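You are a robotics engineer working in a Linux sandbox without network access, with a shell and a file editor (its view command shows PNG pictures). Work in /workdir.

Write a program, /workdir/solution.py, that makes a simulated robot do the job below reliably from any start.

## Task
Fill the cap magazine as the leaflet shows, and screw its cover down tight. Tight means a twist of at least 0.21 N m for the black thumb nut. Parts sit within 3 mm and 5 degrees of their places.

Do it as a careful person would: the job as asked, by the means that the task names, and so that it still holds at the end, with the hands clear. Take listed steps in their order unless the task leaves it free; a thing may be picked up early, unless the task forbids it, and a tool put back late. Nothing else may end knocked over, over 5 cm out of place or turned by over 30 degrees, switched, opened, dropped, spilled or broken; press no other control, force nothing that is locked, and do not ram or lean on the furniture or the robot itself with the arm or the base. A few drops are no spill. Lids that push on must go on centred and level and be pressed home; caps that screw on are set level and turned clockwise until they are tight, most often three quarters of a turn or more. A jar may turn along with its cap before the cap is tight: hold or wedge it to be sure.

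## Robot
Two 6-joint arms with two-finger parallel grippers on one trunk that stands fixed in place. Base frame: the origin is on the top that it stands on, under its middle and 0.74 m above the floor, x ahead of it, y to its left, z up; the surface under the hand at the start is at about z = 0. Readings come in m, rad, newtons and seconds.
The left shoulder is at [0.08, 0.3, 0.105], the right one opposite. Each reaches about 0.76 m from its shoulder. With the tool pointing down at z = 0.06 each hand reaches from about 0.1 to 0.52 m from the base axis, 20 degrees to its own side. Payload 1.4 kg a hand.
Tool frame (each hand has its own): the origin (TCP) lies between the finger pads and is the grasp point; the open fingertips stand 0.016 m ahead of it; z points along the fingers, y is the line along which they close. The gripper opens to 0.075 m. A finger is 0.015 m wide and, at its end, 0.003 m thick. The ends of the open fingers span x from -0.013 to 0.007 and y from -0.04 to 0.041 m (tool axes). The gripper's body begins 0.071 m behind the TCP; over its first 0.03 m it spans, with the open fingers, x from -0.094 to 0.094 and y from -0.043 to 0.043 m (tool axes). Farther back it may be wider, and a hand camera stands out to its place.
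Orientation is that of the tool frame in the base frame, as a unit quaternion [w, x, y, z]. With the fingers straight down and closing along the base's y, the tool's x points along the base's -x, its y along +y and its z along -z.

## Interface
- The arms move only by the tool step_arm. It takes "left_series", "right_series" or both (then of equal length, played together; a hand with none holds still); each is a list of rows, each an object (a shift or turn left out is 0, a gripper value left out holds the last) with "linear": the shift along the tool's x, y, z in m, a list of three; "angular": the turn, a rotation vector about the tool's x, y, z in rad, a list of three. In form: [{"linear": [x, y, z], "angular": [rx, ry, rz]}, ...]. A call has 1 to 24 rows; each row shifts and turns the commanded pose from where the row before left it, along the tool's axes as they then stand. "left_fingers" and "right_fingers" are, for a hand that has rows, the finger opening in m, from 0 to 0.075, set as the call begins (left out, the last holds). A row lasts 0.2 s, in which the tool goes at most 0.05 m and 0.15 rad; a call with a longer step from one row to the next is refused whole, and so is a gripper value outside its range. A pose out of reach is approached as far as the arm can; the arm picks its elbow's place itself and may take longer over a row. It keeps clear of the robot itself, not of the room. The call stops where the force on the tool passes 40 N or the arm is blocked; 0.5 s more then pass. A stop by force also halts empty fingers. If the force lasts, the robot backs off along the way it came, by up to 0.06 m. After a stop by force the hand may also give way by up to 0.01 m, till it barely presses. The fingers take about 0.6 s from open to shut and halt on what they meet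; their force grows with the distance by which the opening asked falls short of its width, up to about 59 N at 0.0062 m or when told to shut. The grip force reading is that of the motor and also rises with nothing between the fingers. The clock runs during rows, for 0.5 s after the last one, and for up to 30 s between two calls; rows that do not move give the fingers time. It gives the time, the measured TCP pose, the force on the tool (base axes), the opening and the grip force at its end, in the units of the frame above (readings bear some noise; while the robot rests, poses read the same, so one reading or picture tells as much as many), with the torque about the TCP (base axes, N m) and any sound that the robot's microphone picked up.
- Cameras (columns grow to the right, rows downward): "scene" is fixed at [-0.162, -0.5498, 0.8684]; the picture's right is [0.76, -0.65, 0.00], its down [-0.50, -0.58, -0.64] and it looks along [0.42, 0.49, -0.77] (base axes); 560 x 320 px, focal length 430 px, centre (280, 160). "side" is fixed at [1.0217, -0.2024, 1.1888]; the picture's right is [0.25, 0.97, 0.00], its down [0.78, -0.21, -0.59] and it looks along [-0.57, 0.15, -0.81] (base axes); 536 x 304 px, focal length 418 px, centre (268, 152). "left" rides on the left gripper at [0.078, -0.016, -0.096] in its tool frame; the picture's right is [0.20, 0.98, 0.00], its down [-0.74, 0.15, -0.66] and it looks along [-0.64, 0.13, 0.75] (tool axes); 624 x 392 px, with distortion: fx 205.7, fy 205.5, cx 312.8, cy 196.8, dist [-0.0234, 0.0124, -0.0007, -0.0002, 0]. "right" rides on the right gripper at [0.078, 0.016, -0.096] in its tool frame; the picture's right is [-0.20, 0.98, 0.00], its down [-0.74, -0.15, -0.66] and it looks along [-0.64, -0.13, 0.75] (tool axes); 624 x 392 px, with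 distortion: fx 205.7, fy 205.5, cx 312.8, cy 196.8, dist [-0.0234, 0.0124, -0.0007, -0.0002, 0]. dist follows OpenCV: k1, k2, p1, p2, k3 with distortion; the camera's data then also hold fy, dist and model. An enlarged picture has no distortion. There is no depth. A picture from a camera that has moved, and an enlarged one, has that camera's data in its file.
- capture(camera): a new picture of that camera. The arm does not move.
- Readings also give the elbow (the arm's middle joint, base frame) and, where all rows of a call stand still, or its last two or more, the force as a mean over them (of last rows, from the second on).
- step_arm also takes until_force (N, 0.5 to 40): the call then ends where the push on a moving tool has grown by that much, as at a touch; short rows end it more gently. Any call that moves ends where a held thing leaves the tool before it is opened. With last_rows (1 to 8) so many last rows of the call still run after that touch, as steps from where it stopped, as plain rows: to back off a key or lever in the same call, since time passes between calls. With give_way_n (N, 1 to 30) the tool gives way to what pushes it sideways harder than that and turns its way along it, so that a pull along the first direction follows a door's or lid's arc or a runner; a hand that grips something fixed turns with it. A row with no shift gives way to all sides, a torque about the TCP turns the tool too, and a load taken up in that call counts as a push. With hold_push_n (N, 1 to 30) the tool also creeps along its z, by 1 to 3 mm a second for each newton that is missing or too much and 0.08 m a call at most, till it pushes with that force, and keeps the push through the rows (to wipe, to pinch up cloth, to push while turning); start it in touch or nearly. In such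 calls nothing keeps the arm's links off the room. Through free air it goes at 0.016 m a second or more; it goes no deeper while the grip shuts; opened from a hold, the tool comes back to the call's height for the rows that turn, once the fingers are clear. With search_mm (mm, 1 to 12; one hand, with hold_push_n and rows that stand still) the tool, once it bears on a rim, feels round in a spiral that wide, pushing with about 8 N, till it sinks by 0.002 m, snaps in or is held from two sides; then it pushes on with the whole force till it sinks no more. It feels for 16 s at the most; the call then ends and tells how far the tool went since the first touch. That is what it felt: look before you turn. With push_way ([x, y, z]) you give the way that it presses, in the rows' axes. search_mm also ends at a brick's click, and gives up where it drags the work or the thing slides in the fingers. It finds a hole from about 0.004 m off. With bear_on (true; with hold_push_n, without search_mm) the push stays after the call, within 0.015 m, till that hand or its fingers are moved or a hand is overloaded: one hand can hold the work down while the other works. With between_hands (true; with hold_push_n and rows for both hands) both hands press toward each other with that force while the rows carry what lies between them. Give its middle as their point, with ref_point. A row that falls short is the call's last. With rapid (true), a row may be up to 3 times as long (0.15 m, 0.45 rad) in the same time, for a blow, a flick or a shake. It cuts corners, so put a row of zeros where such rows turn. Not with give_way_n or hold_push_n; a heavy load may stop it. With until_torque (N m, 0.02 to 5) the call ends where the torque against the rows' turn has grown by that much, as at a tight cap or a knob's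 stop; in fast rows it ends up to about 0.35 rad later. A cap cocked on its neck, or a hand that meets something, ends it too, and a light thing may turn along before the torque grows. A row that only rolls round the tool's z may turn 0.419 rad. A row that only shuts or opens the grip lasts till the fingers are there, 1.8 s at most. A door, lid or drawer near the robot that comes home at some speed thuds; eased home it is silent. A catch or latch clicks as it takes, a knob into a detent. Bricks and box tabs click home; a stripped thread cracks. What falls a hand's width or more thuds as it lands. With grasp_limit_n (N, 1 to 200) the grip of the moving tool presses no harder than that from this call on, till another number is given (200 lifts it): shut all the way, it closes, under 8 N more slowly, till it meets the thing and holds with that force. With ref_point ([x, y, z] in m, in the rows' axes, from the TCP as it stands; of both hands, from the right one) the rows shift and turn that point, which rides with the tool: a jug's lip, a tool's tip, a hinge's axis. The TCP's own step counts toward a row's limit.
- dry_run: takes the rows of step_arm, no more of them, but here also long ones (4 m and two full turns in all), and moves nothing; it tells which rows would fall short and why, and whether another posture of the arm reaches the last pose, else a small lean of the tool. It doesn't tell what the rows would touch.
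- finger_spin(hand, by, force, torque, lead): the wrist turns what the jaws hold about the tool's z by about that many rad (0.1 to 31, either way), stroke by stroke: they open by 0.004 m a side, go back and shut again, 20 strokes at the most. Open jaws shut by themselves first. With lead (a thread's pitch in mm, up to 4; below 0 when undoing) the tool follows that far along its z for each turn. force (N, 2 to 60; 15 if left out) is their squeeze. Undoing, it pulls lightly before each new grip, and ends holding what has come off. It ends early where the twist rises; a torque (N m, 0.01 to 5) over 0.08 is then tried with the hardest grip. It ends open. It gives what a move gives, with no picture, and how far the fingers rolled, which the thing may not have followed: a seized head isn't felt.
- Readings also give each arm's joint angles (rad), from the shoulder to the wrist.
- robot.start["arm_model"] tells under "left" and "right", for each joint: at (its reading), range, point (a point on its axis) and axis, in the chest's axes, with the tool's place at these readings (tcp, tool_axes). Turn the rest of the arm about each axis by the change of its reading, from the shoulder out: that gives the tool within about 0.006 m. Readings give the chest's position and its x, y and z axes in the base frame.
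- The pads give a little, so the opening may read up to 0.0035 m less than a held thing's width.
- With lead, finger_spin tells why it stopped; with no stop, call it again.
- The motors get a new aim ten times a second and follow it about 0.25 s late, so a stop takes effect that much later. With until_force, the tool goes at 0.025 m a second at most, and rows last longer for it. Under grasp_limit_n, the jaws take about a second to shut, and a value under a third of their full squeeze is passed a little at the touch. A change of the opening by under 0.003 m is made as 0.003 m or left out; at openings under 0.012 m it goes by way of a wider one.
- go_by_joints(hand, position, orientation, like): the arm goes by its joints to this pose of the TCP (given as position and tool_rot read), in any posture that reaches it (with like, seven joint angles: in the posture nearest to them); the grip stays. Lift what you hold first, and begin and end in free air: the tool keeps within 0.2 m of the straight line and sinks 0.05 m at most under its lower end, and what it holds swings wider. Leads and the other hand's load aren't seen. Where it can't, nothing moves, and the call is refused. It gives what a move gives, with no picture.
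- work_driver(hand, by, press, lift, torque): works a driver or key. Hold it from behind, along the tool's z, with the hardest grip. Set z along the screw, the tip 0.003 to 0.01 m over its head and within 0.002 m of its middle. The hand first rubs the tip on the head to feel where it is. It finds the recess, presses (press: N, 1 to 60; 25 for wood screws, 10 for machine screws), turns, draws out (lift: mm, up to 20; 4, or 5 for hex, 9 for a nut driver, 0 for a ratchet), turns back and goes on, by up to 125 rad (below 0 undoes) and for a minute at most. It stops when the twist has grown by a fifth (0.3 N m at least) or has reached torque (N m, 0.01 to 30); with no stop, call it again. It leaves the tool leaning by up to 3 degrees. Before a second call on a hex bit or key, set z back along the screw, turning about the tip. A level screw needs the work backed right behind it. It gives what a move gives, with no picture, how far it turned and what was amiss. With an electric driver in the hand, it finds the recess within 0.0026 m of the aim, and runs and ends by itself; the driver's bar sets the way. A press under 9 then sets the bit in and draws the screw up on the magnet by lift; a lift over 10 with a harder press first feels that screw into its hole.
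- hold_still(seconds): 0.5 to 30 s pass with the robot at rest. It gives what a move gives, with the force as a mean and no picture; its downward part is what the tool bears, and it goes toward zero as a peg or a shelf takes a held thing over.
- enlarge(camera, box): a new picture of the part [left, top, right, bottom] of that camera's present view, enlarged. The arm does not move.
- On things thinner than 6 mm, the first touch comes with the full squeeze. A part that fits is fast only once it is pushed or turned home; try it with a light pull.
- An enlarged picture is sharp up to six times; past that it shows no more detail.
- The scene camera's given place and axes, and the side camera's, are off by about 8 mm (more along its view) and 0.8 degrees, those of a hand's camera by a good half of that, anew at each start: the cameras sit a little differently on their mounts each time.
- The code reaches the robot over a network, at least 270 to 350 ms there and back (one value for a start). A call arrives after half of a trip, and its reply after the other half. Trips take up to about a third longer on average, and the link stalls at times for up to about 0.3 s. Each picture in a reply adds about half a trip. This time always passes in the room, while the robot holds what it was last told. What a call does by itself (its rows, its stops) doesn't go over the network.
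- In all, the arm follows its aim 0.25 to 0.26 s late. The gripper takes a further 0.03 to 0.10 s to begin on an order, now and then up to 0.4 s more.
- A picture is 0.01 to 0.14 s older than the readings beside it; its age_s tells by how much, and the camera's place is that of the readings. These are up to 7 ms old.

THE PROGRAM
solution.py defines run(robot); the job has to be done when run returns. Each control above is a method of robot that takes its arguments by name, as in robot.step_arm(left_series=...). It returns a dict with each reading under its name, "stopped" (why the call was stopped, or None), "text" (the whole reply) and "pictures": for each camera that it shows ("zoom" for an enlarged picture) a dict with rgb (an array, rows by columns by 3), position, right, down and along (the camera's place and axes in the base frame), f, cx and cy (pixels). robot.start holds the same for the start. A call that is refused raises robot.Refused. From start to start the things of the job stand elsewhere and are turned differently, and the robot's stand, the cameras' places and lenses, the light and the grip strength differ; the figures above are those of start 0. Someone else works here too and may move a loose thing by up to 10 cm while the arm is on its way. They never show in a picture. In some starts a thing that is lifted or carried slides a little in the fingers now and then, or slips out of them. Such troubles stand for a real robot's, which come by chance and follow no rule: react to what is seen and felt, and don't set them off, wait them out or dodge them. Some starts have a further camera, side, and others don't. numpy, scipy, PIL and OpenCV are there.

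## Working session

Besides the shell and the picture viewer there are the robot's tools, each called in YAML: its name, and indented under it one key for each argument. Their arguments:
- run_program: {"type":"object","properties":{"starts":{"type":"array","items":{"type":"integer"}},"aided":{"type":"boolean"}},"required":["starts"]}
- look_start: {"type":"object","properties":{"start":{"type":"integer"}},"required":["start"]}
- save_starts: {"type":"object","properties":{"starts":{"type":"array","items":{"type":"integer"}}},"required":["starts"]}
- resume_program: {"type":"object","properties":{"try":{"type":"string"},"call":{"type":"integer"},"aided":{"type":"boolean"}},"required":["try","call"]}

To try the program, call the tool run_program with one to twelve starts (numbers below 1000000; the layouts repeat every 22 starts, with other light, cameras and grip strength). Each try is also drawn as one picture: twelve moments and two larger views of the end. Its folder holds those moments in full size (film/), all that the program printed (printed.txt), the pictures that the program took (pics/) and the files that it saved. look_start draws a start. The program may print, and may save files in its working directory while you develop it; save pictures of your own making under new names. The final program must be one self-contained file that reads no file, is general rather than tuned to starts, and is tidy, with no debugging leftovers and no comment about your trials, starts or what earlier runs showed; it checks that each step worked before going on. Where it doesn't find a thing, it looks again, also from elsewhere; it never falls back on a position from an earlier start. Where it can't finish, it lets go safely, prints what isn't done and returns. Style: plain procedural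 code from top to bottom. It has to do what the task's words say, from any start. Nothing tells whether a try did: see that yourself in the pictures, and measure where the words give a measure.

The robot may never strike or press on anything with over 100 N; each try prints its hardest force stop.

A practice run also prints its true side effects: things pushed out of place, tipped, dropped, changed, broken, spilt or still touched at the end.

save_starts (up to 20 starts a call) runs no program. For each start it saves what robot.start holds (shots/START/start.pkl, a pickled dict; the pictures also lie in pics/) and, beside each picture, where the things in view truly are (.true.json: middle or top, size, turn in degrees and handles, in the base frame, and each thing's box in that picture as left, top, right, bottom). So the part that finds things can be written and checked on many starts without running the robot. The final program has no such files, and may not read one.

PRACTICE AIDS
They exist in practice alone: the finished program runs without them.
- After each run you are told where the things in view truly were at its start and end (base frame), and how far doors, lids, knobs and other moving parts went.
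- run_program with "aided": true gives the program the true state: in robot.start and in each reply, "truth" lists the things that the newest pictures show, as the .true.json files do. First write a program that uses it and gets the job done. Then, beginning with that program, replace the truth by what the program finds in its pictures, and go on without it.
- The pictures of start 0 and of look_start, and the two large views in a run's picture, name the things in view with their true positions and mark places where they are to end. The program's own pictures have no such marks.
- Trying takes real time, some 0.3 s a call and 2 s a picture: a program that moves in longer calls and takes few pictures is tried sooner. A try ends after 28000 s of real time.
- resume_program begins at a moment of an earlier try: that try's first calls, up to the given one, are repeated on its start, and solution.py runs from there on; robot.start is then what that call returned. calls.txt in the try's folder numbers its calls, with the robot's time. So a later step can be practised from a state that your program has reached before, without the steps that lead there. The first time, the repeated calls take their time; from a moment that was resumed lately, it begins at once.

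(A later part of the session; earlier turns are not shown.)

```bash
cd /workdir && wc -l src/*.py && cat src/00_head.py src/10_kin.py src/20_models.py
```

```text
    9 src/00_head.py
  127 src/10_kin.py
  103 src/20_models.py
  119 src/30_fit.py
  101 src/40_calibrate.py
  147 src/50_space.py
   72 src/60_move.py
  138 src/70_look.py
  232 src/75_survey.py
  104 src/77_fallen.py
  305 src/80_handle.py
   86 src/85_nuts.py
  150 src/90_run.py
 1693 total
"""Fill the cap magazine: two drums, five domed caps, five flat caps, the cover and two thumb nuts."""
from itertools import accumulate, product
from types import SimpleNamespace

import cv2
import numpy as np
from numpy.linalg import inv, norm
from scipy.sparse.csgraph import dijkstra
from scipy.spatial.transform import Rotation
# ---------------------------------------------------------------- frames and arm kinematics

SIDE = {'left': 1, 'right': -1}
LOW = np.array([-2.5, -1.53, 0.40, -1.535, -1.53, -2.05])
HIGH = np.array([2.5, 2.05, 3.05, 1.535, 1.53, 2.05])
DOWN = np.diag([-1.0, 1.0, -1.0])
UP = np.array([0.0, 0.0, 1.0])
OPEN = 0.075


def unit(v):
    return v / (np.linalg.norm(v, axis=-1, keepdims=True) + 1e-12)


def turn(vector):
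    return Rotation.from_rotvec(vector).as_matrix()


def about(axis, angle):
    """Rotation matrices about a coordinate axis, for an angle or an array of angles."""
    angle = np.asarray(angle, float)
    i, j = (axis + 1) % 3, (axis + 2) % 3
    R = np.zeros(angle.shape + (3, 3))
    R[..., axis, axis] = 1
    R[..., i, i] = R[..., j, j] = np.cos(angle)
    R[..., j, i] = np.sin(angle)
    R[..., i, j] = -R[..., j, i]
    return R


def frame(R=np.eye(3), p=(0, 0, 0)):
    R, p = np.asarray(R, float), np.asarray(p, float)
    M = np.zeros(np.broadcast_shapes(R.shape[:-2], p.shape[:-1]) + (4, 4))
    M[..., :3, :3], M[..., :3, 3], M[..., 3, 3] = R, p, 1
    return M


def upright(x, y, z, yaw=0.0):
    return frame(about(2, yaw), (x, y, z))


def shifted(M, by):
    return frame(p=by) @ M


def nudged(M, step):
    """M shifted by step[:3] and turned by step[3:] about its own origin, both in base axes."""
    return frame(turn(step[3:]) @ M[:3, :3], M[:3, 3] + step[:3])


def gap(A, B):
    """The step that takes frame A to frame B."""
    R = B[..., :3, :3] @ np.swapaxes(A[..., :3, :3], -1, -2)
    return np.concatenate([B[..., :3, 3] - A[..., :3, 3], Rotation.from_matrix(R).as_rotvec()], -1)


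def carry(M, points):
    return np.asarray(points, float) @ np.swapaxes(M[..., :3, :3], -1, -2) + M[..., None, :3, 3]


def heading(M):
    return np.arctan2(M[1, 0], M[0, 0])


def lean(M):
    return np.arccos(np.clip(M[2, 2], -1, 1))


def wrap(angle, period=2 * np.pi):
    return (angle + period / 2) % period - period / 2


def shoulder(hand):
    return np.array([0.06, 0.3 * SIDE[hand], 0.105])


def links(hand, q):
    """Frames of the six links and, last, of the tool."""
    chain = [frame(about(2, q[..., 0]), shoulder(hand)),
             frame(about(1, q[..., 1]), (0.02, 0, 0)),
             frame(about(1, q[..., 2] - np.pi / 2), (0, 0, 0.264)),
             frame(about(1, q[..., 3] - np.pi / 2), (0.245, 0, 0.06)),
             frame(about(0, q[..., 4]), (0, 0, -0.074)),
             frame(about(2, q[..., 5])),
             frame(DOWN, (-0.044, 0, -0.1663))]
    return list(accumulate(chain, np.matmul))


def tool_at(hand, q):
    return links(hand, q)[-1]


def joints_for(hand, M):
    """Joint angles that put the tool at M; NaN where it is out of reach."""
    R = M[..., :3, :3]
    wrist = M[..., :3, 3] - R @ [0.044, 0, 0.1663] - shoulder(hand)
    swing = np.arctan2(wrist[..., 1], wrist[..., 0])
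    A = about(2, -swing) @ R @ DOWN
    pitch = np.arctan2(A[..., 0, 2], A[..., 2, 2])
    x = np.hypot(wrist[..., 0], wrist[..., 1]) - 0.02 + 0.074 * np.sin(pitch)
    z = wrist[..., 2] + 0.074 * np.cos(pitch)
    upper, fore = 0.264, np.hypot(0.245, 0.06)
    cosine = (x * x + z * z - upper ** 2 - fore ** 2) / (2 * upper * fore)
    bend = np.arccos(np.where(np.abs(cosine) <= 1, cosine, np.nan))
    lift = np.arctan2(x, z) - np.arctan2(fore * np.sin(bend), upper + fore * np.cos(bend))
    elbow = bend + np.arctan2(0.06, 0.245)
    return np.stack([swing, lift, elbow, pitch - lift - elbow + np.pi,
                     np.arcsin(np.clip(-A[..., 1, 2], -1, 1)), np.arctan2(A[..., 1, 0], A[..., 1, 1])], -1)


def weight_torques(hand, q):
    """Rough torques that the arm's own weight puts on its joints."""
    F = links(hand, q)
    masses = [(1, (0, 0, 0.13), 1.5), (2, (0.12, 0, 0.05), 1.0), (3, (0, 0, -0.05), 0.5), (5, (0, 0, -0.055), 1.1)]
    torques = np.zeros(np.shape(q))
    for link, centre, mass in masses:
        at = carry(F[link], [centre])[..., 0, :]
        for j, axis in enumerate([2, 1, 1, 1, 0, 2][:link + 1]):
            arm, along = at - F[j][..., :3, 3], F[j][..., :3, axis]
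            torques[..., j] += 9.81 * mass * (arm[..., 0] * along[..., 1] - arm[..., 1] * along[..., 0])
    return torques


def camera_mount(hand, error=np.zeros(6)):
    s = SIDE[hand]
    axes = [[0.2022 * s, 0.9793, 0], [-0.7385, 0.1525 * s, -0.6568], [-0.6432, 0.1328 * s, 0.7541]]
    return nudged(frame(Rotation.from_matrix(np.transpose(axes)).as_matrix(), (0.0783, -0.0162 * s, -0.0965)), error)
# ---------------------------------------------------------------- edge models of the things
# A model is an array of edge points: place, tangent, the normals of the two faces that meet there, and
# whether the edge shows as a crease (1) or only where it forms the outline (0).

def ring(radius, z, centre=(0, 0), n=48, faces=((0, 1), (0, 1)), crease=1):
    angle = np.arange(n) * 2 * np.pi / n
    out = np.c_[np.cos(angle), np.sin(angle), np.zeros(n)]
    normals = [out * sideways + UP * upward for sideways, upward in faces]
    return np.c_[out * radius + (*centre, z), np.cross(UP, out), normals[0], normals[1], np.full(n, crease)]


def revolved(profile, creases, n=64, pitch=0.0011):
    """A convex body of revolution from (radius, height) pairs that run from the foot upward."""
    profile = np.array(profile, float)
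    steps = np.diff(profile, axis=0)
    normals = [(0, -1)] + [tuple(unit(np.array([dz, -dr]))) for dr, dz in steps] + [(0, 1)]
    parts = [ring(r, z, n=n, faces=normals[k:k + 2], crease=int(k in creases)) for k, (r, z) in enumerate(profile)]
    for (r, z), (dr, dz), normal in zip(profile, steps, normals[1:]):
        count = int(np.hypot(dr, dz) / pitch)
        for share in (np.arange(count) + 0.5) / max(count, 1):
            side = ring(r + share * dr, z + share * dz, n=n, faces=(normal, normal), crease=0)
            side[:, 3:6] = unit(unit(side[:, :3] * (1, 1, 0)) * dr + UP * dz)
            side[:, 6:9] = side[:, 6:9] @ about(2, np.pi / n)
            side[:, 9:12] = side[:, 9:12] @ about(2, -np.pi / n)
            parts.append(side)
    return np.vstack(parts)


def segment(a, b, pitch, faces=(UP, UP), crease=1):
    a, b = np.array(a, float), np.array(b, float)
    n = max(2, int(np.linalg.norm(b - a) / pitch))
    places = a + np.outer((np.arange(n) + 0.5) / n, b - a)
    return np.c_[places, np.tile(np.r_[unit(b - a), faces[0], faces[1], crease], (n, 1))]


def block(centre, half, pitch, rounding=0.0):
    """The outline edges of a box whose edges are rounded."""
    parts = []
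    for along in range(3):
        i, j = (along + 1) % 3, (along + 2) % 3
        for a, b in product((1, -1), repeat=2):
            first, second, run = np.eye(3)[i] * a, np.eye(3)[j] * b, np.eye(3)[along] * (half[along] - rounding)
            core = centre + first * (half[i] - rounding) + second * (half[j] - rounding)
            facets = [first * np.cos(t) + second * np.sin(t) for t in np.linspace(0, np.pi / 2, 5)]
            for one, two in zip(facets, facets[1:]):
                middle = core + rounding * unit(one + two)
                parts.append(segment(middle - run, middle + run, pitch, (one, two), 0))
    return np.vstack(parts)


def rectangle(half_x, half_y, z, face, crease):
    """The four edges of a plate's upper or lower face, without their round corners."""
    a, b = half_x - 0.008, half_y - 0.008
    return np.vstack([segment((s * half_x, -b, z), (s * half_x, b, z), 0.004, (face, (s, 0, 0)), crease) for s in (1, -1)]
                     + [segment((-a, s * half_y, z), (a, s * half_y, z), 0.004, (face, (0, s, 0)), crease) for s in (1, -1)])


def moved(model, x=0.0, y=0.0, z=0.0):
    return model + np.r_[x, y, z, np.zeros(10)]


def finger_model(opening):
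    tip, kink, root = np.array([(6.1, 2.85, 15.3), (6.4, 7.6, -12.3), (6.6, 19.0, -40.0)]) * 1e-3
    front, heel, back = np.array([(5.85, 0.1, 15.2), (-6.0, 0.0, 14.0), (-33.9, 0.95, -18.0)]) * 1e-3
    outer, inner = [(1, 0, -1)] * 2, [(0, -1, 0)] * 2
    finger = moved(np.vstack([segment(tip, kink, 0.002, outer), segment(kink, root, 0.002, outer),
                              segment(tip, front, 0.0007, outer), segment(front, heel, 0.0015, inner),
                              segment(heel, back, 0.003, inner)]), y=opening / 2)
    return np.vstack([finger, finger * np.r_[(1, -1, 1) * 4, 1]])


DECK = 0.0305
SPINDLE_Y = {'blue': 0.062, 'green': -0.062}
HUB_TOP, STUD_TOP, DRUM_TOP, POCKET_DEPTH, PLATE = 0.030, 0.0413, 0.0137, 0.009, 0.004
POCKETS = 0.034 * about(2, np.arange(5) * 2 * np.pi / 5)[:, :, 0]
LEAFLET_SLOPE = 0.5

SPINDLE = revolved([(0.007, 0), (0.007, 0.029), (0.006, HUB_TOP)], (0, 1, 2), 24, 0.003)
STUD = revolved([(0.0039, HUB_TOP), (0.0039, 0.0404), (0.003, STUD_TOP)], (2,), 16, 0.002)
DRUM = np.vstack([revolved([(0.048, 0), (0.048, DRUM_TOP)], (0, 1), 80, 0.003),
                  revolved([(0.012, DRUM_TOP), (0.012, HUB_TOP)], (1,), 32, 0.003), ring(0.0073, HUB_TOP, n=16)]
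                 + [ring(0.0093, DRUM_TOP, pocket[:2], 24) for pocket in POCKETS])
BARE_SEAT = np.vstack([ring(0.05, 0, n=90), SPINDLE, STUD])
FILLED_SEAT = np.vstack([ring(0.05, 0, n=90, faces=((0, -1), (1, 0))), ring(0.048, DRUM_TOP, n=90), ring(0.007, HUB_TOP, n=16), STUD])
ARC = np.linspace(0, 1.48, 10)
UNDERSIDE = ((0, -1), (0, -1))
HOLLOW = ring(0.00615, 0, n=40, faces=UNDERSIDE)
MODELS = {
    'blue': DRUM,
    'green': DRUM,
    'dome': np.vstack([revolved([(0.00802, 0.0006), *zip(0.00802 * np.cos(ARC), 0.0145 + 0.0084 * np.sin(ARC))], (0,)), HOLLOW]),
    'flat': np.vstack([revolved([(0.008, 0.0006), (0.008, 0.01936), (0.00579, 0.0225)], (0, 1, 2), 48), HOLLOW]),
    'nut': np.vstack([revolved([(0.01463, 0.0061), (0.01453, 0.015)], (0, 1)), ring(0.00438, 0.015, n=24),
                      ring(0.0073, 0, n=32, faces=UNDERSIDE), ring(0.0044, 0, n=24, faces=UNDERSIDE)]),
    'cover': np.vstack([rectangle(0.0518, 0.1148, 0.0002, -UP, 0), rectangle(0.0518, 0.1148, 0.0038, UP, 1),
                        block(np.array([0, 0, 0.014]), np.array([0.029, 0.0075, 0.012]), 0.002, 0.0015)]
                       + [ring(0.0045, z, (0, y), 20, ((0, up), (-1, 0)), 0)
                          for y in SPINDLE_Y.values() for z, up in ((0.0002, -1), (0.0038, 1))]),
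}
RADIUS = {'magazine': 0.115, 'blue': 0.048, 'green': 0.048, 'dome': 0.008, 'flat': 0.008, 'nut': 0.015, 'cover': 0.12}
HEIGHT = {'magazine': 0.04, 'blue': 0.03, 'green': 0.03, 'dome': 0.023, 'flat': 0.023, 'nut': 0.015, 'cover': 0.026}
LEAST_SHARE = {'magazine': 0.68, 'blue': 0.55, 'green': 0.55, 'dome': 0.55, 'flat': 0.58, 'nut': 0.52, 'cover': 0.55}
OBLONG, CAPS, SMALL = ('magazine', 'cover'), ('dome', 'flat'), ('dome', 'flat', 'nut')
```

```bash
cd /workdir && cat src/50_space.py src/60_move.py
```

```text
# ---------------------------------------------------------------- clearance and routes
# Bodies are balls (x, y, z, radius); the room is made of upright cylinders and boxes.

# The mast's foot, and the left arm's base with its plate.
BODY = [(0, 0, 0, 0, 0.042, 0.04), (0.06, 0.3, 0, 0, 0.042, 0.16), (0.056, 0.3, 0.022, 0.086, 0, 0.05)]


def beads(a, b, radius, n):
    return np.c_[np.linspace(a, b, n), np.full(n, radius)]


def hand_balls(hand, opening):
    finger = np.vstack([beads((0.005, 0.0015, 0.014), (-0.005, 0.0015, 0.014), 0.0017, 4),
                        beads((0.0035, 0.0025, 0.009), (0.003, 0.004, -0.012), 0.0035, 5),
                        beads((-0.007, 0.0015, 0.01), (-0.031, 0.002, -0.018), 0.003, 6),
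                        beads((-0.001, 0.005, -0.02), (-0.003, 0.019, -0.055), 0.009, 4),
                        beads((-0.03, 0.003, -0.028), (-0.06, 0.006, -0.06), 0.009, 4)]) + (0, opening / 2, 0, 0)
    rail = [beads((-0.079, y, -0.083), (-0.005, y, -0.083), 0.018, 4) for y in (-0.03, 0, 0.03)]
    return np.vstack([finger, finger * (1, -1, 1, 1), *rail, beads((-0.044, 0, -0.11), (-0.044, 0, -0.19), 0.04, 3),
                      beads((0.078, -0.016 * SIDE[hand], -0.1), (0.01, 0, -0.125), 0.024, 4)])


def thing_balls(kind):
    if kind == 'cover':
        return np.vstack([beads((x, -0.111, 0.004), (x, 0.111, 0.004), 0.004, 16) for x in (-0.048, -0.024, 0, 0.024, 0.048)])
    if kind in SPINDLE_Y:
        return np.vstack([np.c_[ring(r, 0.007, n=n)[:, :3], np.full(n, 0.007)] for r, n in ((0.042, 20), (0.02, 8))])
    return np.c_[ring(RADIUS[kind] - 0.003, 0.003, n=8)[:, :3], np.full(8, 0.003)]


def arm_balls(hand, error, Q, opening, load=None):
    """Centres and radii of the balls of an arm, its hand and its load, for each row of joint readings."""
    F = true_links(hand, Q, error)
    parts = [(F[1], beads((0, 0, 0.19), (0, 0, 0.264), 0.045, 2)), (F[2], beads((0.05, 0, 0.06), (0.245, 0, 0.06), 0.04, 4)),
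             (F[6], hand_balls(hand, opening))]
    if load is not None:
        parts.append((F[6] @ load.pose, thing_balls(load.kind)))
    return np.concatenate([carry(M, balls[:, :3]) for M, balls in parts], -2), np.concatenate([b[:, 3] for _, b in parts])


def solids(kind):
    """Upright solids of a thing: (x, y, half length, half width, corner radius, top) in its own frame."""
    if kind == 'magazine':
        return [(0, 0, 0.06, 0.125, 0, 0)] + [(0, y, 0, 0, 0.007, STUD_TOP) for y in SPINDLE_Y.values()]
    if kind == 'cover':
        return [(0, 0, 0.052, 0.115, 0, PLATE), (0, 0, 0.029, 0.008, 0, 0.026)]
    if kind in SPINDLE_Y:
        return [(0, 0, 0, 0, 0.048, DRUM_TOP), (0, 0, 0, 0, 0.012, HUB_TOP)]
    return [(0, 0, 0, 0, RADIUS[kind], HEIGHT[kind])]


def hull(kind, pose, margin=0.001):
    """Points whose convex hull holds a thing."""
    around = ring(1, 0, n=16)[:, :2]
    outlines = [(np.sign(around.round(6)) * (a, b) + around * (corner + margin) + (x, y), top) for x, y, a, b, corner, top in solids(kind)]
    return carry(pose, np.vstack([np.c_[outline, np.full(16, z)] for outline, top in outlines for z in (-margin, top + margin)]))


def distance_to(points, x, y, half_x, half_y, corner, top):
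    side = np.hypot(np.maximum(np.abs(points[..., 0] - x) - half_x, 0), np.maximum(np.abs(points[..., 1] - y) - half_y, 0)) - corner
    return np.hypot(np.maximum(side, 0), np.maximum(np.maximum(points[..., 2] - top, -0.04 - points[..., 2]), 0))


def without(items, *left_out):
    return [item for item in items if not any(item is other for other in left_out)]


def body_distance(points):
    x, y, z = np.moveaxis(points, -1, 0)
    mirrored = np.stack([x, np.abs(y), z], -1)
    return np.min([np.hypot(x + 0.25 * z, y) - 0.035, *(distance_to(mirrored, *solid) for solid in BODY)], 0)


def guard_gap(hand, Q, opening):
    """Roughly the room that the robot's own guard leaves the hand; it goes by the readings, and is strict with the fingers."""
    points, radii = arm_balls(hand, np.zeros_like(ERROR_MEAN), Q, opening)
    return np.min(body_distance(points) - radii - np.where(radii < 0.02, 0.022, 0.004), 1)


def room_distance(job, points, ignore=(), clutter=True):
    """Distance of points to the robot's body, the table's sides, low clutter and the known things."""
    _, y, z = np.moveaxis(points, -1, 0)
    near = [body_distance(points), y - min(job.edges[0] - 0.02, -0.39), max(job.edges[1] + 0.02, 0.39) - y]
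    if clutter and job.clutter is not None:
        near.append(np.hypot(sample(job.clutter, map_pixels(points)), np.maximum(z - 0.011, 0)))
    for thing in without(job.things, *ignore):
        local = carry(inv(thing.pose), points)
        if thing.kind == 'leaflet':
            ahead = (LEAFLET_SLOPE * local[..., 2] - local[..., 0]) / np.hypot(1, LEAFLET_SLOPE) - 0.003
            near.append(norm(np.maximum([ahead, np.abs(local[..., 1]) - 0.222, local[..., 2] - 0.27], 0), axis=0))
        else:
            near += [distance_to(local, *solid) for solid in solids(thing.kind)]
    return np.min(near, 0)


def clearance(job, arm, Q, opening=None, load=None, ignore=()):
    """The least gap between the arm and anything else, for each row of joint readings; negative if out of reach."""
    Q, opening = np.atleast_2d(Q), arm.opening if opening is None else opening
    result = np.full(len(Q), -1.0)
    valid = np.all((Q > LOW) & (Q < HIGH), 1)
    if valid.any():
        points, radii = arm_balls(arm.hand, arm.error, Q[valid], opening, load)
        room = np.min(np.minimum(room_distance(job, points, ignore), points[..., 2] + np.where(radii < 0.008, 0.005, 0)) - radii, 1)
        result[valid] = np.minimum(room, guard_gap(arm.hand, Q[valid], opening) + 0.007)
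        for other in without(job.arms, arm, *ignore):
            theirs, their_radii = arm_balls(other.hand, other.error, other.q, other.opening)
            big, their_big = radii > 0.008, their_radii > 0.008
            apart = norm(points[:, big, None] - theirs[their_big], axis=-1) - radii[big, None] - their_radii[their_big]
            result[valid] = np.minimum(result[valid], apart.min((1, 2)) - 0.04)
    return result


def stretch(a, b):
    """Roughly how far the farthest part of the arm goes between two postures."""
    return norm((b - a) * (0.45, 0.45, 0.4, 0.3, 0.2, 0.12), axis=-1)


def route(job, arm, goal, margin):
    """Postures that lead to the goal through free air, or None."""
    if not np.all((goal > LOW) & (goal < HIGH)):
        return None
    ends = np.array([arm.q, goal])
    spare = np.minimum(clearance(job, arm, ends, load=arm.load) - 0.002, margin)
    raised = readings_for(arm, shifted(true_links(arm.hand, ends, arm.error)[-1][:, None], np.outer([0.015, 0.03, 0.06, 0.1], UP)))
    between = ends[0] + job.random.uniform(-0.1, 1.1, (200, 1)) * (ends[1] - ends[0])
    between += job.random.normal((0, -0.25, -0.1, 0, 0, 0), (0.15, 0.25, 0.3, 0.3, 0.1, 0.4), (200, 6))
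    stops = np.vstack([raised.reshape(-1, 6), between])
    nodes = np.vstack([ends, stops[clearance(job, arm, stops, load=arm.load) > margin][:70]])
    cost = stretch(nodes[:, None], nodes[None]) + 0.02
    checked = set()
    for _ in range(300):
        before = dijkstra(cost, indices=1, return_predecessors=True)[1]
        if before[0] < 0:
            return None
        path = [0]
        while path[-1] != 1:
            path.append(before[path[-1]])
        for a, b in set(zip(path, path[1:])) - checked:
            Q = np.linspace(nodes[a], nodes[b], int(cost[a, b] / 0.007))
            need = np.minimum(margin, np.min(spare[:, None] + 0.3 * stretch(ends[:, None], Q), 0))
            if np.any(clearance(job, arm, Q, load=arm.load) < need):
                cost[a, b] = cost[b, a] = 0
                break
            checked.add((a, b))
        else:
            return nodes[path]
    return None
# ---------------------------------------------------------------- moving

def note(job, reply):
    """Take over the readings; the tool's position refines the coarser joint angles."""
    job.reply = reply
    for arm in job.arms:
        a, s = reply[arm.hand + '_joint angles'], SIDE[arm.hand]
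        q = np.array([-s * a[0], a[1], a[3], a[4], s * (a[5] - np.pi / 2), s * a[6]])
        place = tool_at(arm.hand, q)[:3, 3]
        J = (tool_at(arm.hand, q + 1e-6 * np.eye(6))[:, :3, 3] - place).T / 1e-6
        arm.q = q + np.linalg.solve(J.T @ J + 0.03 * np.eye(6), J.T @ (reply[arm.hand + '_position'] - place))
        arm.opening = reply[arm.hand + '_opening']


def send(job, arm, poses, opening=None, **options):
    """Command the poses, one a row. Returns False if the move was stopped."""
    if opening is not None:
        options[arm.hand + '_fingers'] = float(np.clip(opening, 0, OPEN))
    for k in range(0, len(poses), 24):
        part = np.array([arm.aim, *poses[k:k + 24]])
        rows = [{'linear': step[:3].tolist(), 'angular': step[3:].tolist()} for step in gap(np.eye(4), inv(part[:-1]) @ part[1:])]
        note(job, job.robot.step_arm(**{arm.hand + '_series': rows}, **options))
        stopped = job.reply['stopped'] or any('out of reach' in key for key in job.reply)
        arm.aim = tool_at(arm.hand, arm.q) if stopped else part[-1]
        if stopped:
            return False
    return True


def eased(n):
    t = np.arange(1, n + 1) / n
    return (t + t * t * (3 - 2 * t)) / 2


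def line(A, B, pitch=0.02):
    step = gap(A, B)
    n = int(1.25 * max(norm(step[:3]) / pitch, norm(step[3:]) / 0.12)) + 1
    return [nudged(A, step * t) for t in eased(n)]


def travel(job, arm, goal, opening=None, margin=0.015):
    """Go through free air to a posture. Returns whether the arm got there."""
    corners = route(job, arm, goal, margin)
    if corners is None:
        return False
    corners[0] = np.nan_to_num(joints_for(arm.hand, arm.aim) - arm.q) + arm.q
    poses = []
    for a, b in zip(corners, corners[1:]):
        dense = tool_at(arm.hand, np.linspace(a, b, 41))
        steps = gap(dense[:-1], dense[1:])
        n = int(50 * max(norm(steps[:, :3], axis=1).max() / 0.045, norm(steps[:, 3:], axis=1).max() / 0.14)) + 1
        poses += list(tool_at(arm.hand, a + np.outer(eased(n), b - a)))
    arrived = send(job, arm, poses + poses[-1:], opening)
    reached = tool_at(arm.hand, arm.q)
    if norm(gap(arm.aim, reached) / np.repeat([0.006, 0.03], 3)) > 1:
        arm.aim = reached
    return arrived


def aim_for(arm, M):
    """The command that takes the tool from where it truly is to M, the present lag kept."""
    goal = readings_for(arm, M)
    step = gap(tool_pose(arm), M) if np.isnan(goal).any() else gap(tool_at(arm.hand, arm.q), tool_at(arm.hand, goal))
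    return nudged(arm.aim, step)


def shift_to(job, arm, M, pitch=0.012, **options):
    return send(job, arm, line(arm.aim, aim_for(arm, M), pitch), **options)


def set_fingers(job, arm, opening, **options):
    return send(job, arm, [arm.aim] * 2, opening, **options)
```

```bash
cd /workdir && cat src/70_look.py src/75_survey.py
```

```text
# ---------------------------------------------------------------- looking

FINGER_HULL = np.array([(7, 3.5, 16), (7, -0.5, 16), (-7, -0.5, 15), (-7, 3.5, 15), (7, 8, -12), (7, -0.5, -12),
                        (-30, -0.5, -12), (-30, 4, -12), (7, 28, -55), (7, -0.5, -70), (7, 20, -72), (-75, -0.5, -62)]) * 1e-3
RAIL_HULL = np.array(list(product((-0.094, 0.012), (-0.046, 0.046), (-0.1, -0.064))))
COMPASS = unit(np.array([v for v in product((-1.0, 0, 1), repeat=3) if any(v)]))


def blank(pic, points):
    """Mark the part of the picture that a convex body hides."""
    outline = cv2.convexHull(np.round(project(pic, points)[0]).astype(np.int32))
    cv2.fillConvexPoly(pic['free'], outline, 0)
    cv2.polylines(pic['free'], [outline], True, 0, 3)


def blank_hand(pic, tool, opening):
    pic['free'] = np.pad(np.ones(np.subtract(pic['rgb'].shape[:2], 6), np.float32), 3)
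    blank(pic, carry(tool, RAIL_HULL))
    for s, part in product((1, -1), (FINGER_HULL[:8], FINGER_HULL[4:])):
        blank(pic, carry(tool, (part + (0, opening / 2, 0)) * (1, s, 1)))


def picture(job, arm, box=None):
    """A picture by the hand's camera, with the camera's calibrated pose and the hand blanked out."""
    reply = job.robot.capture(camera=arm.hand) if box is None else job.robot.enlarge(camera=arm.hand, box=box)
    pic = dict(next(iter(reply['pictures'].values())), hand=arm.hand)
    given = frame(Rotation.from_matrix(np.c_[pic['right'], pic['down'], pic['along']]).as_matrix(), pic['position'])
    pic['q'] = joints_for(arm.hand, given @ inv(camera_mount(arm.hand)))
    pic['pose'] = true_camera(arm.hand, pic['q'], arm.error)
    blank_hand(pic, pic['pose'] @ inv(camera_mount(arm.hand, arm.error[6:12])), arm.opening)
    return pic


def close_up(job, arm, centre, radius):
    """An enlarged picture of a ball in space, or None if it lies outside the camera's view."""
    pixels, depth = project(dict(arm.lens, pose=true_camera(arm.hand, arm.q, arm.error)), centre + radius * COMPASS)
    size = arm.lens['rgb'].shape[1::-1]
    low, high = np.clip(pixels.min(0), 0, size), np.clip(pixels.max(0), 0, size)
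    if depth.max() < 0.03 or np.any(high - low < 12):
        return None
    half = np.maximum((high - low) / 2, 32)
    middle = np.clip((low + high) / 2, half, size - half)
    return picture(job, arm, [int(v) for v in (*(middle - half), *(middle + half))])


def sight_fingers(job, arm):
    """Find the camera's place on the hand from the outline of the empty fingers."""
    pic = picture(job, arm, [200, 110, 440, 260])
    pic['pose'] = camera_mount(arm.hand, arm.error[6:12])
    pic['free'] = np.pad(np.ones(np.subtract(pic['rgb'].shape[:2], 6), np.float32), 3)
    model = finger_model(arm.opening)
    pose, information, share = fit(pic, model, slide(pic, model, [np.eye(4)], 0.01), [0.004] * 3 + [0.008] * 3, centre=np.eye(4))
    if share > 0.6:
        add_sighting(job, pic, None, pose, information)
        adjust(job)


def middle_of(kind, pose):
    return carry(pose, [(0, 0, HEIGHT[kind] / 2)])[0]


def of_kind(job, kind, loose=None):
    return [thing for thing in job.things if thing.kind == kind and loose in (None, thing.loose)]


def model_of(job, kind, pose):
    """The magazine looks different as its drums go on, and a pocket hides the foot of a cap."""
    if kind == 'magazine':
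        return np.vstack([moved(FILLED_SEAT if of_kind(job, drum, False) else BARE_SEAT, y=y) for drum, y in SPINDLE_Y.items()])
    pocketed = kind in CAPS and abs(pose[2, 3] - (DECK + DRUM_TOP - POCKET_DEPTH)) < 0.003
    return MODELS[kind][MODELS[kind][:, 2] > POCKET_DEPTH] if pocketed else MODELS[kind]


def best_fit(pic, model, starts, spread, centre=None):
    return max((fit(pic, model, start, spread, centre=centre) for start in starts), key=lambda result: result[2])


def match(pic, model, guess, reach, turns):
    """Search a picture, within reach of a guess, for a thing that stands upright, and fit its model."""
    ray = unit(guess[:3, 3] - pic['pose'][:3, 3])
    depths = np.arange(-int(reach / 0.006), int(reach / 0.006) + 1) * 0.006
    turned = slide(pic, model, [guess @ upright(0, 0, 0, a) for a in turns], reach)
    starts = [guess, turned] + ([slide(pic, model, [shifted(turned, ray * d) for d in depths], reach)] if len(depths) > 1 else [])
    return best_fit(pic, model, starts, [0.02, 0.02, reach / 2, 3 * reach, 3 * reach, 0.2 if len(turns) > 1 else 0.03])


def inspect(job, arm, kind, guess, reach, turns=(0.0,), focus=None, lenience=0.0):
    """Look closely for a thing within reach of a guess. Returns the picture, the pose and its information, or None."""
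    centre, radius = focus or (middle_of(kind, guess), 1.1 * max(RADIUS[kind], 0.013))
    pic = close_up(job, arm, centre, radius + reach)
    if pic is None:
        return None
    if arm.load is not None:
        blank_thing(pic, arm.load.kind, tool_pose(arm) @ arm.load.pose)
    for other in job.things:
        on_it = norm(other.pose[:2, 3] - guess[:2, 3]) < RADIUS[kind] and other.holder is not None
        if on_it and kind not in SMALL and other.kind != kind:
            blank_thing(pic, other.kind, other.pose)
    pose, information, share = match(pic, model_of(job, kind, guess), guess, reach, turns)
    return (pic, pose, information) if share >= LEAST_SHARE[kind] - lenience else None


def take_in(job, arm, thing, pic, pose, information):
    """Refine a thing's place and the calibration by a sighting. Returns the thing's pose as seen from here."""
    if thing.kind in OBLONG:
        pose = pose @ upright(0, 0, 0, np.pi * round((heading(thing.pose) - heading(pose)) / np.pi))
    add_sighting(job, pic, thing, pose, information)
    adjust(job)
    thing.spin = heading(pose)
    for part in job.things:
        if part.holder is thing:
            part.pose = spun(thing) @ part.seat
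    seen = true_camera(arm.hand, pic['q'], arm.error) @ inv(pic['pose']) @ pose
    level = thing.pose @ upright(0, 0, 0, 0 if thing.kind in OBLONG else heading(seen) - heading(thing.pose))
    play = play_of(pic, pose)
    return nudged(level, play @ np.linalg.solve(play + scatter_of(information), gap(level, seen)))


def spun(thing):
    return thing.pose if thing.kind in OBLONG else thing.pose @ upright(0, 0, 0, thing.spin - heading(thing.pose))


def blank_thing(pic, kind, pose):
    """The clear cover hides things only with its handle."""
    points = hull(kind, pose)
    blank(pic, points[32:] if kind == 'cover' else points)


def sight_load(job, arm):
    """Find how the load sits in the fingers. Returns False if it isn't there as it was taken."""
    load = arm.load
    pic = close_up(job, arm, middle_of(load.kind, tool_pose(arm) @ load.pose), 1.1 * max(RADIUS[load.kind], 0.013) + 0.004)
    pic['pose'] = camera_mount(arm.hand, arm.error[6:12])
    model, spread = MODELS[load.kind], [0.001, 0.0005, 0.0015, 0.015, 0.05, 0.02 if load.kind == 'cover' else 0.1]
    pose, _, share = best_fit(pic, model, [load.pose, slide(pic, model, [load.pose], 0.006)], spread, load.pose)
    if share > LEAST_SHARE[load.kind] - 0.15:
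        load.pose = pose
    return share > LEAST_SHARE[load.kind] - 0.15
# ---------------------------------------------------------------- finding the things

# Viewpoints: swing toward the arm's own side, distance from its base, height, roll and outward tilt.
FIRST_VIEWS = [(0.6, 0.25, 0.16, -0.6, 0.0), (0.0, 0.24, 0.16, 0.5, 0.1), (-0.2, 0.3, 0.15, -0.6, 0.0),
               (-0.6, 0.25, 0.16, -0.4, 0.0), (-1.0, 0.25, 0.16, 0.7, 0.1)]
ALL_VIEWS = [(-1.3, 0.2, 0.16, 0, 0), (-0.6, 0.17, 0.16, 0, 0), (0.05, 0.17, 0.16, 0, 0), (0.7, 0.17, 0.16, 0, 0),
             (1.3, 0.17, 0.16, 0, 0), (1.0, 0.37, 0.15, 0, 0.15), (0.5, 0.37, 0.15, 0, 0.15), (0.05, 0.37, 0.15, 0, 0.15),
             (-0.4, 0.37, 0.15, 0, 0.15), (-0.85, 0.37, 0.15, 0, 0.15)]
FINGER_LOOKS = [0.07, 0.05, 0.035, 0.02, 0.03]
CELL = 0.002
MAP_X, MAP_Y = np.arange(-0.1, 0.76, CELL), np.arange(-0.95, 0.95, CELL)
# How each kind shows from above: a blob's colour, height and radius, the ring that differs from it, the least contrast.
BLOBS = {'blue': ('blue', 0.02, 0.044, (0.058, 0.07), 0.5), 'green': ('green', 0.02, 0.044, (0.058, 0.07), 0.5),
         'cover': ('dark', 0.02, 0.008, (0.044, 0.052), 0.75), 'nut': ('dark', 0.013, 0.011, (0.023, 0.03), 0.55),
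         'dome': ('copper', 0.013, 0.007, (0.016, 0.022), 0.35), 'flat': ('grey', 0.022, 0.005, (0.013, 0.019), 0.3)}
TURNS = {'blue': np.arange(-5, 5) * np.pi / 25, 'green': np.arange(-5, 5) * np.pi / 25,
         'cover': np.arange(-7, 8) * 0.05, 'magazine': np.arange(-5, 6) * 0.04}
NEEDED = {'magazine': 1, 'blue': 1, 'green': 1, 'dome': 5, 'flat': 5, 'cover': 1, 'nut': 2}


def viewpoint(arm, view):
    swing, radius, height, roll, tilt = view
    s = SIDE[arm.hand]
    base = upright(*shoulder(arm.hand)[:2], 0, swing * s)
    return joints_for(arm.hand, base @ frame(about(1, -tilt) @ about(2, roll * s) @ DOWN, (radius, 0, height)))


def map_pixels(points):
    return (points[..., 1::-1] - (MAP_Y[0], MAP_X[0])) / CELL


def from_above(pic, image, z):
    """An image laid onto the map at a height, and where on the map it is seen steeply enough."""
    points = np.dstack([*np.meshgrid(MAP_X, MAP_Y, indexing='ij'), np.full((len(MAP_X), len(MAP_Y)), z)])
    pixels, depth = project(pic, points)
    eye = pic['pose'][:3, 3]
    steep = norm(points[..., :2] - eye[:2], axis=2) < 2.2 * (eye[2] - z)
    return sample(image, pixels), steep & (depth > 0.02) & (sample(pic['free'], pixels) > 0.99)


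def colours(job, pic):
    """Masks of the colours that matter, judged against the colour of the wooden top."""
    rgb = cv2.GaussianBlur(pic['rgb'].astype(np.float32), (0, 0), 0.6) + 8
    light = rgb.mean(2)
    red, yellow = np.log(rgb[..., 0] / rgb[..., 1]), np.log(rgb[..., 1] / rgb[..., 2])
    woody = (red > 0.12) & (red < 0.6) & (yellow > 0.12)
    if woody.mean() > 0.05:
        job.wood = [np.median(channel[woody]) for channel in (light, red, yellow)]
    wood_light, wood_red, wood_yellow = job.wood
    warmth = (red + yellow) / (wood_red + wood_yellow)
    masks = {'wood': (warmth > 0.4) & (red > 0.3 * wood_red) & (light > 0.4 * wood_light),
             'blue': (red + yellow < -0.35) & (yellow < -0.15), 'green': (red < -0.25) & (yellow > 0),
             'dark': (light < 0.62 * wood_light) & (np.abs(warmth) < 0.6), 'copper': red > wood_red + 0.17,
             'grey': np.clip(2.2 - 2.6 * np.abs(warmth), 0, 1), 'white': (light > wood_light) & (np.abs(warmth) < 0.45)}
    return {name: mask.astype(np.float32) for name, mask in masks.items()}


def ring_mean(image, inner, outer):
    steps = np.arange(-int(outer / CELL), int(outer / CELL) + 1) * CELL
    radius = np.hypot(*np.meshgrid(steps, steps))
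    kernel = ((radius >= inner) & (radius <= outer)).astype(np.float32)
    return cv2.filter2D(image.astype(np.float32), -1, kernel / kernel.sum())


def blobs(job, pic, masks, kind):
    """Places of the isolated blobs that may be things of a kind, the clearest first."""
    colour, z, radius, around, least = BLOBS[kind]
    mask, seen = from_above(pic, masks[colour], z)
    seen &= (MAP_Y > job.edges[0]) & (MAP_Y < job.edges[1])
    ring_seen = ring_mean(seen, *around)
    score = ring_mean(mask * seen, 0, radius) - ring_mean(mask * seen, *around) / np.maximum(ring_seen, 0.01)
    score = cv2.GaussianBlur(score * (ring_seen > 0.6), (0, 0), 0.8)
    places = []
    while score.max() > least and len(places) < 12:
        i, j = np.unravel_index(score.argmax(), score.shape)
        places.append(np.array([MAP_X[i], MAP_Y[j]]))
        cv2.circle(score, (int(j), int(i)), int(around[0] / CELL), 0, -1)
    return places


def on_ring(pic, mask, place, radius):
    points = ring(radius, 0.02, place)[:, :3]
    return sample(mask, project(pic, points)[0]) * in_view(pic, points)


def dropped_to(pose, eye, height):
    """A pose slid along the line of sight to a height."""
    return shifted(pose, (pose[:3, 3] - eye) * (height - pose[2, 3]) / (pose[2, 3] - eye[2]))


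def colour_fits(job, pic, kind, pose):
    body = carry(pose, np.vstack([ring(0.6 * RADIUS[kind], share * HEIGHT[kind], n=12)[:, :3] for share in (0.4, 0.55, 0.7)]))
    return sample(colours(job, pic)[BLOBS[kind][0]], project(pic, body)[0]).mean()


def known_near(job, kind, place):
    gate = 0.07 if NEEDED[kind] == 1 else 0.02
    return next((t for t in of_kind(job, kind) if norm(t.pose[:2, 3] - place[:2]) < gate), None)


def confirm(job, arm, kind, guess):
    """Check a suspected thing in an enlarged picture, and add it or refine the known one."""
    place, thing = guess[:3, 3], known_near(job, kind, guess[:3, 3])
    if thing is not None and sum(s.thing is thing and s.hand == arm.hand for s in job.sightings) > (1 if kind in SMALL else 3):
        return
    if thing is None and kind != 'magazine' and room_distance(job, place[None] + 0.015 * UP, clutter=False)[0] < 0.003:
        return
    if thing is None and sum(k == kind and norm(p - place) < 0.015 for k, p in job.dismissed) > 1:
        return
    found = inspect(job, arm, kind, guess, 0.012, TURNS.get(kind, (0.0,)))
    if found is None or (kind in SMALL and colour_fits(job, found[0], kind, found[1]) < 0.35):
        job.dismissed.append((kind, place))
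        return
    pose = dropped_to(found[1], found[0]['pose'][:3, 3], place[2])
    thing = known_near(job, kind, pose[:3, 3])
    if thing is None:
        thing = new_thing(kind, pose)
        job.things.append(thing)
    take_in(job, arm, thing, *found)


def suspects(job, pic, kinds, anywhere=False):
    """Kinds and rough poses, at the height of their blobs, of the things that a picture suggests."""
    masks = colours(job, pic)
    if anywhere:
        masks['grey'] *= 1 - masks['dark']
    places = {kind: blobs(job, pic, masks, kind) for kind in kinds if kind in BLOBS}
    for blue, green in product(places.get('blue', []), places.get('green', [])):
        middle = (blue + green) / 2
        if 'magazine' in kinds and abs(norm(blue - green) - 0.124) < 0.025 and on_ring(pic, masks['wood'], middle, 0.035).mean() < 0.2:
            yield 'magazine', upright(*middle, 0.02, np.arctan2(*(blue - green) * (-1, 1)))
    for kind, found in places.items():
        for place in found:
            bar = np.fft.fft(on_ring(pic, masks['dark'], place, 0.022))[-2] / 48
            on_wood = on_ring(pic, masks['wood'], place, RADIUS[kind] + 0.014).mean() > (0.55 if kind in SMALL else 0.4)
            if abs(bar) > 0.12 if kind == 'cover' else on_wood or anywhere:
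                yield kind, upright(*place, BLOBS[kind][1], np.angle(bar) / 2)


def scan(job, arm, kinds):
    """Take an overview picture from here and confirm the things of these kinds that it suggests."""
    pic = picture(job, arm)
    job.overviews.append(pic)
    for kind, blob in suspects(job, pic, kinds):
        camera = true_camera(arm.hand, pic['q'], arm.error)
        blob = dropped_to(camera @ inv(pic['pose']) @ blob, camera[:3, 3], DECK if kind == 'magazine' else blob[2, 3])
        confirm(job, arm, kind, upright(*blob[:2, 3], DECK * (kind == 'magazine'), heading(blob)))


def chart(job):
    """Lay all overview pictures onto the map, and find where the table ends. Returns what is seen, wood and white."""
    counts = np.zeros((3, len(MAP_X), len(MAP_Y)), np.float32)
    for pic in job.overviews:
        arm = next(a for a in job.arms if a.hand == pic['hand'])
        pic = dict(pic, pose=true_camera(arm.hand, pic['q'], arm.error), free=pic['free'].copy())
        for thing in job.things:
            if thing.kind != 'leaflet' and project(pic, thing.pose[:3, 3])[1] > min(RADIUS[thing.kind], 0.08):
                body = hull(thing.kind, thing.pose, 0.003)
                blank(pic, np.vstack([body, body * (1, 1, 0)]))
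        masks = colours(job, pic)
        laid, seen = from_above(pic, np.dstack([masks['wood'], masks['white']]), 0)
        counts += np.array([seen, laid[..., 0] * seen, laid[..., 1] * seen])
    seen, wood, white = counts[0] > 0, *(counts[1:] / np.maximum(counts[0], 1))
    top = cv2.blur((np.sum(wood[MAP_X < 0.6], 0) / (np.sum(seen[MAP_X < 0.6], 0) + 15))[None], (9, 1))[0] > 0.2
    job.edges = [np.max(MAP_Y[~top & (MAP_Y < -0.36)], initial=MAP_Y[0]), np.min(MAP_Y[~top & (MAP_Y > 0.36)], initial=MAP_Y[-1])]
    return seen, wood, white


def chart_obstacles(job):
    """Find the leaflet's foot as a long border from wood to white, and take all else that is no wood as low clutter."""
    seen, wood, white = chart(job)
    across, along = np.meshgrid(np.arange(-40, 41) * CELL, np.arange(-115, 116) * CELL, indexing='ij')
    best, foot = 0.3, None
    for yaw in np.arange(-0.3, 0.3, 0.02):
        x, y = np.cos(yaw) * across + np.sin(yaw) * along, np.cos(yaw) * along - np.sin(yaw) * across
        kernel = np.clip(x / CELL, -1, 1) * (np.abs(x) < 0.012) * (np.abs(y) < 0.21)
        score = cv2.filter2D(white - wood, -1, kernel / np.abs(kernel).sum())
        i, j = np.unravel_index(score.argmax(), score.shape)
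        if score[i, j] > best:
            best, foot = score[i, j], upright(MAP_X[i], MAP_Y[j], 0, yaw)
    if foot is not None:
        job.things = [t for t in job.things if t.kind != 'leaflet'] + [new_thing('leaflet', foot)]
    clutter = cv2.morphologyEx((seen & (wood < 0.3)).astype(np.uint8), cv2.MORPH_OPEN, np.ones((3, 3)))
    job.clutter = cv2.distanceTransform(1 - clutter, cv2.DIST_L2, 5) * CELL


def park(job, arm):
    """Swing the arm out of the other's way, as far as there is room."""
    for swing in (1.2, 0.8, 0.5, 0.25, 0.0):
        goal = viewpoint(arm, (swing, 0.19, 0.16, 0, 0))
        if stretch(arm.q, goal) < 0.03 or (clearance(job, arm, goal)[0] > 0.02 and travel(job, arm, goal)):
            return


def make_way(job, arm):
    park(job, without(job.arms, arm)[0])


def go_to_view(job, arm, view, opening=0.0):
    goal = viewpoint(arm, view)
    make_way(job, arm)
    return clearance(job, arm, goal)[0] > 0.015 and travel(job, arm, goal, opening)


def look_from(job, arm, view, kinds):
    openings = FINGER_LOOKS[sum(s.thing is None and s.hand == arm.hand for s in job.sightings):]
    if go_to_view(job, arm, view, *openings[:1]):
        if openings:
            sight_fingers(job, arm)
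        scan(job, arm, kinds)


def varied_views(job, amount):
    return ALL_VIEWS + amount * job.random.uniform(-1, 1, (len(ALL_VIEWS), 5)) * (0.1, 0.02, 0, 0.5, 0.05)


def lacking(job, kind):
    return len(of_kind(job, kind)) < NEEDED[kind]


def survey(job):
    """Find everything; while something is lacking, look again from other places."""
    for arm, view in product(job.arms, FIRST_VIEWS):
        look_from(job, arm, view, ('magazine', 'blue', 'green', 'cover'))
    chart_obstacles(job)
    for attempt in range(3):
        job.dismissed = []
        for arm, view in product(job.arms, varied_views(job, attempt)):
            look_from(job, arm, view, NEEDED)
        chart_obstacles(job)
        if not any(lacking(job, kind) for kind in NEEDED):
            return
```

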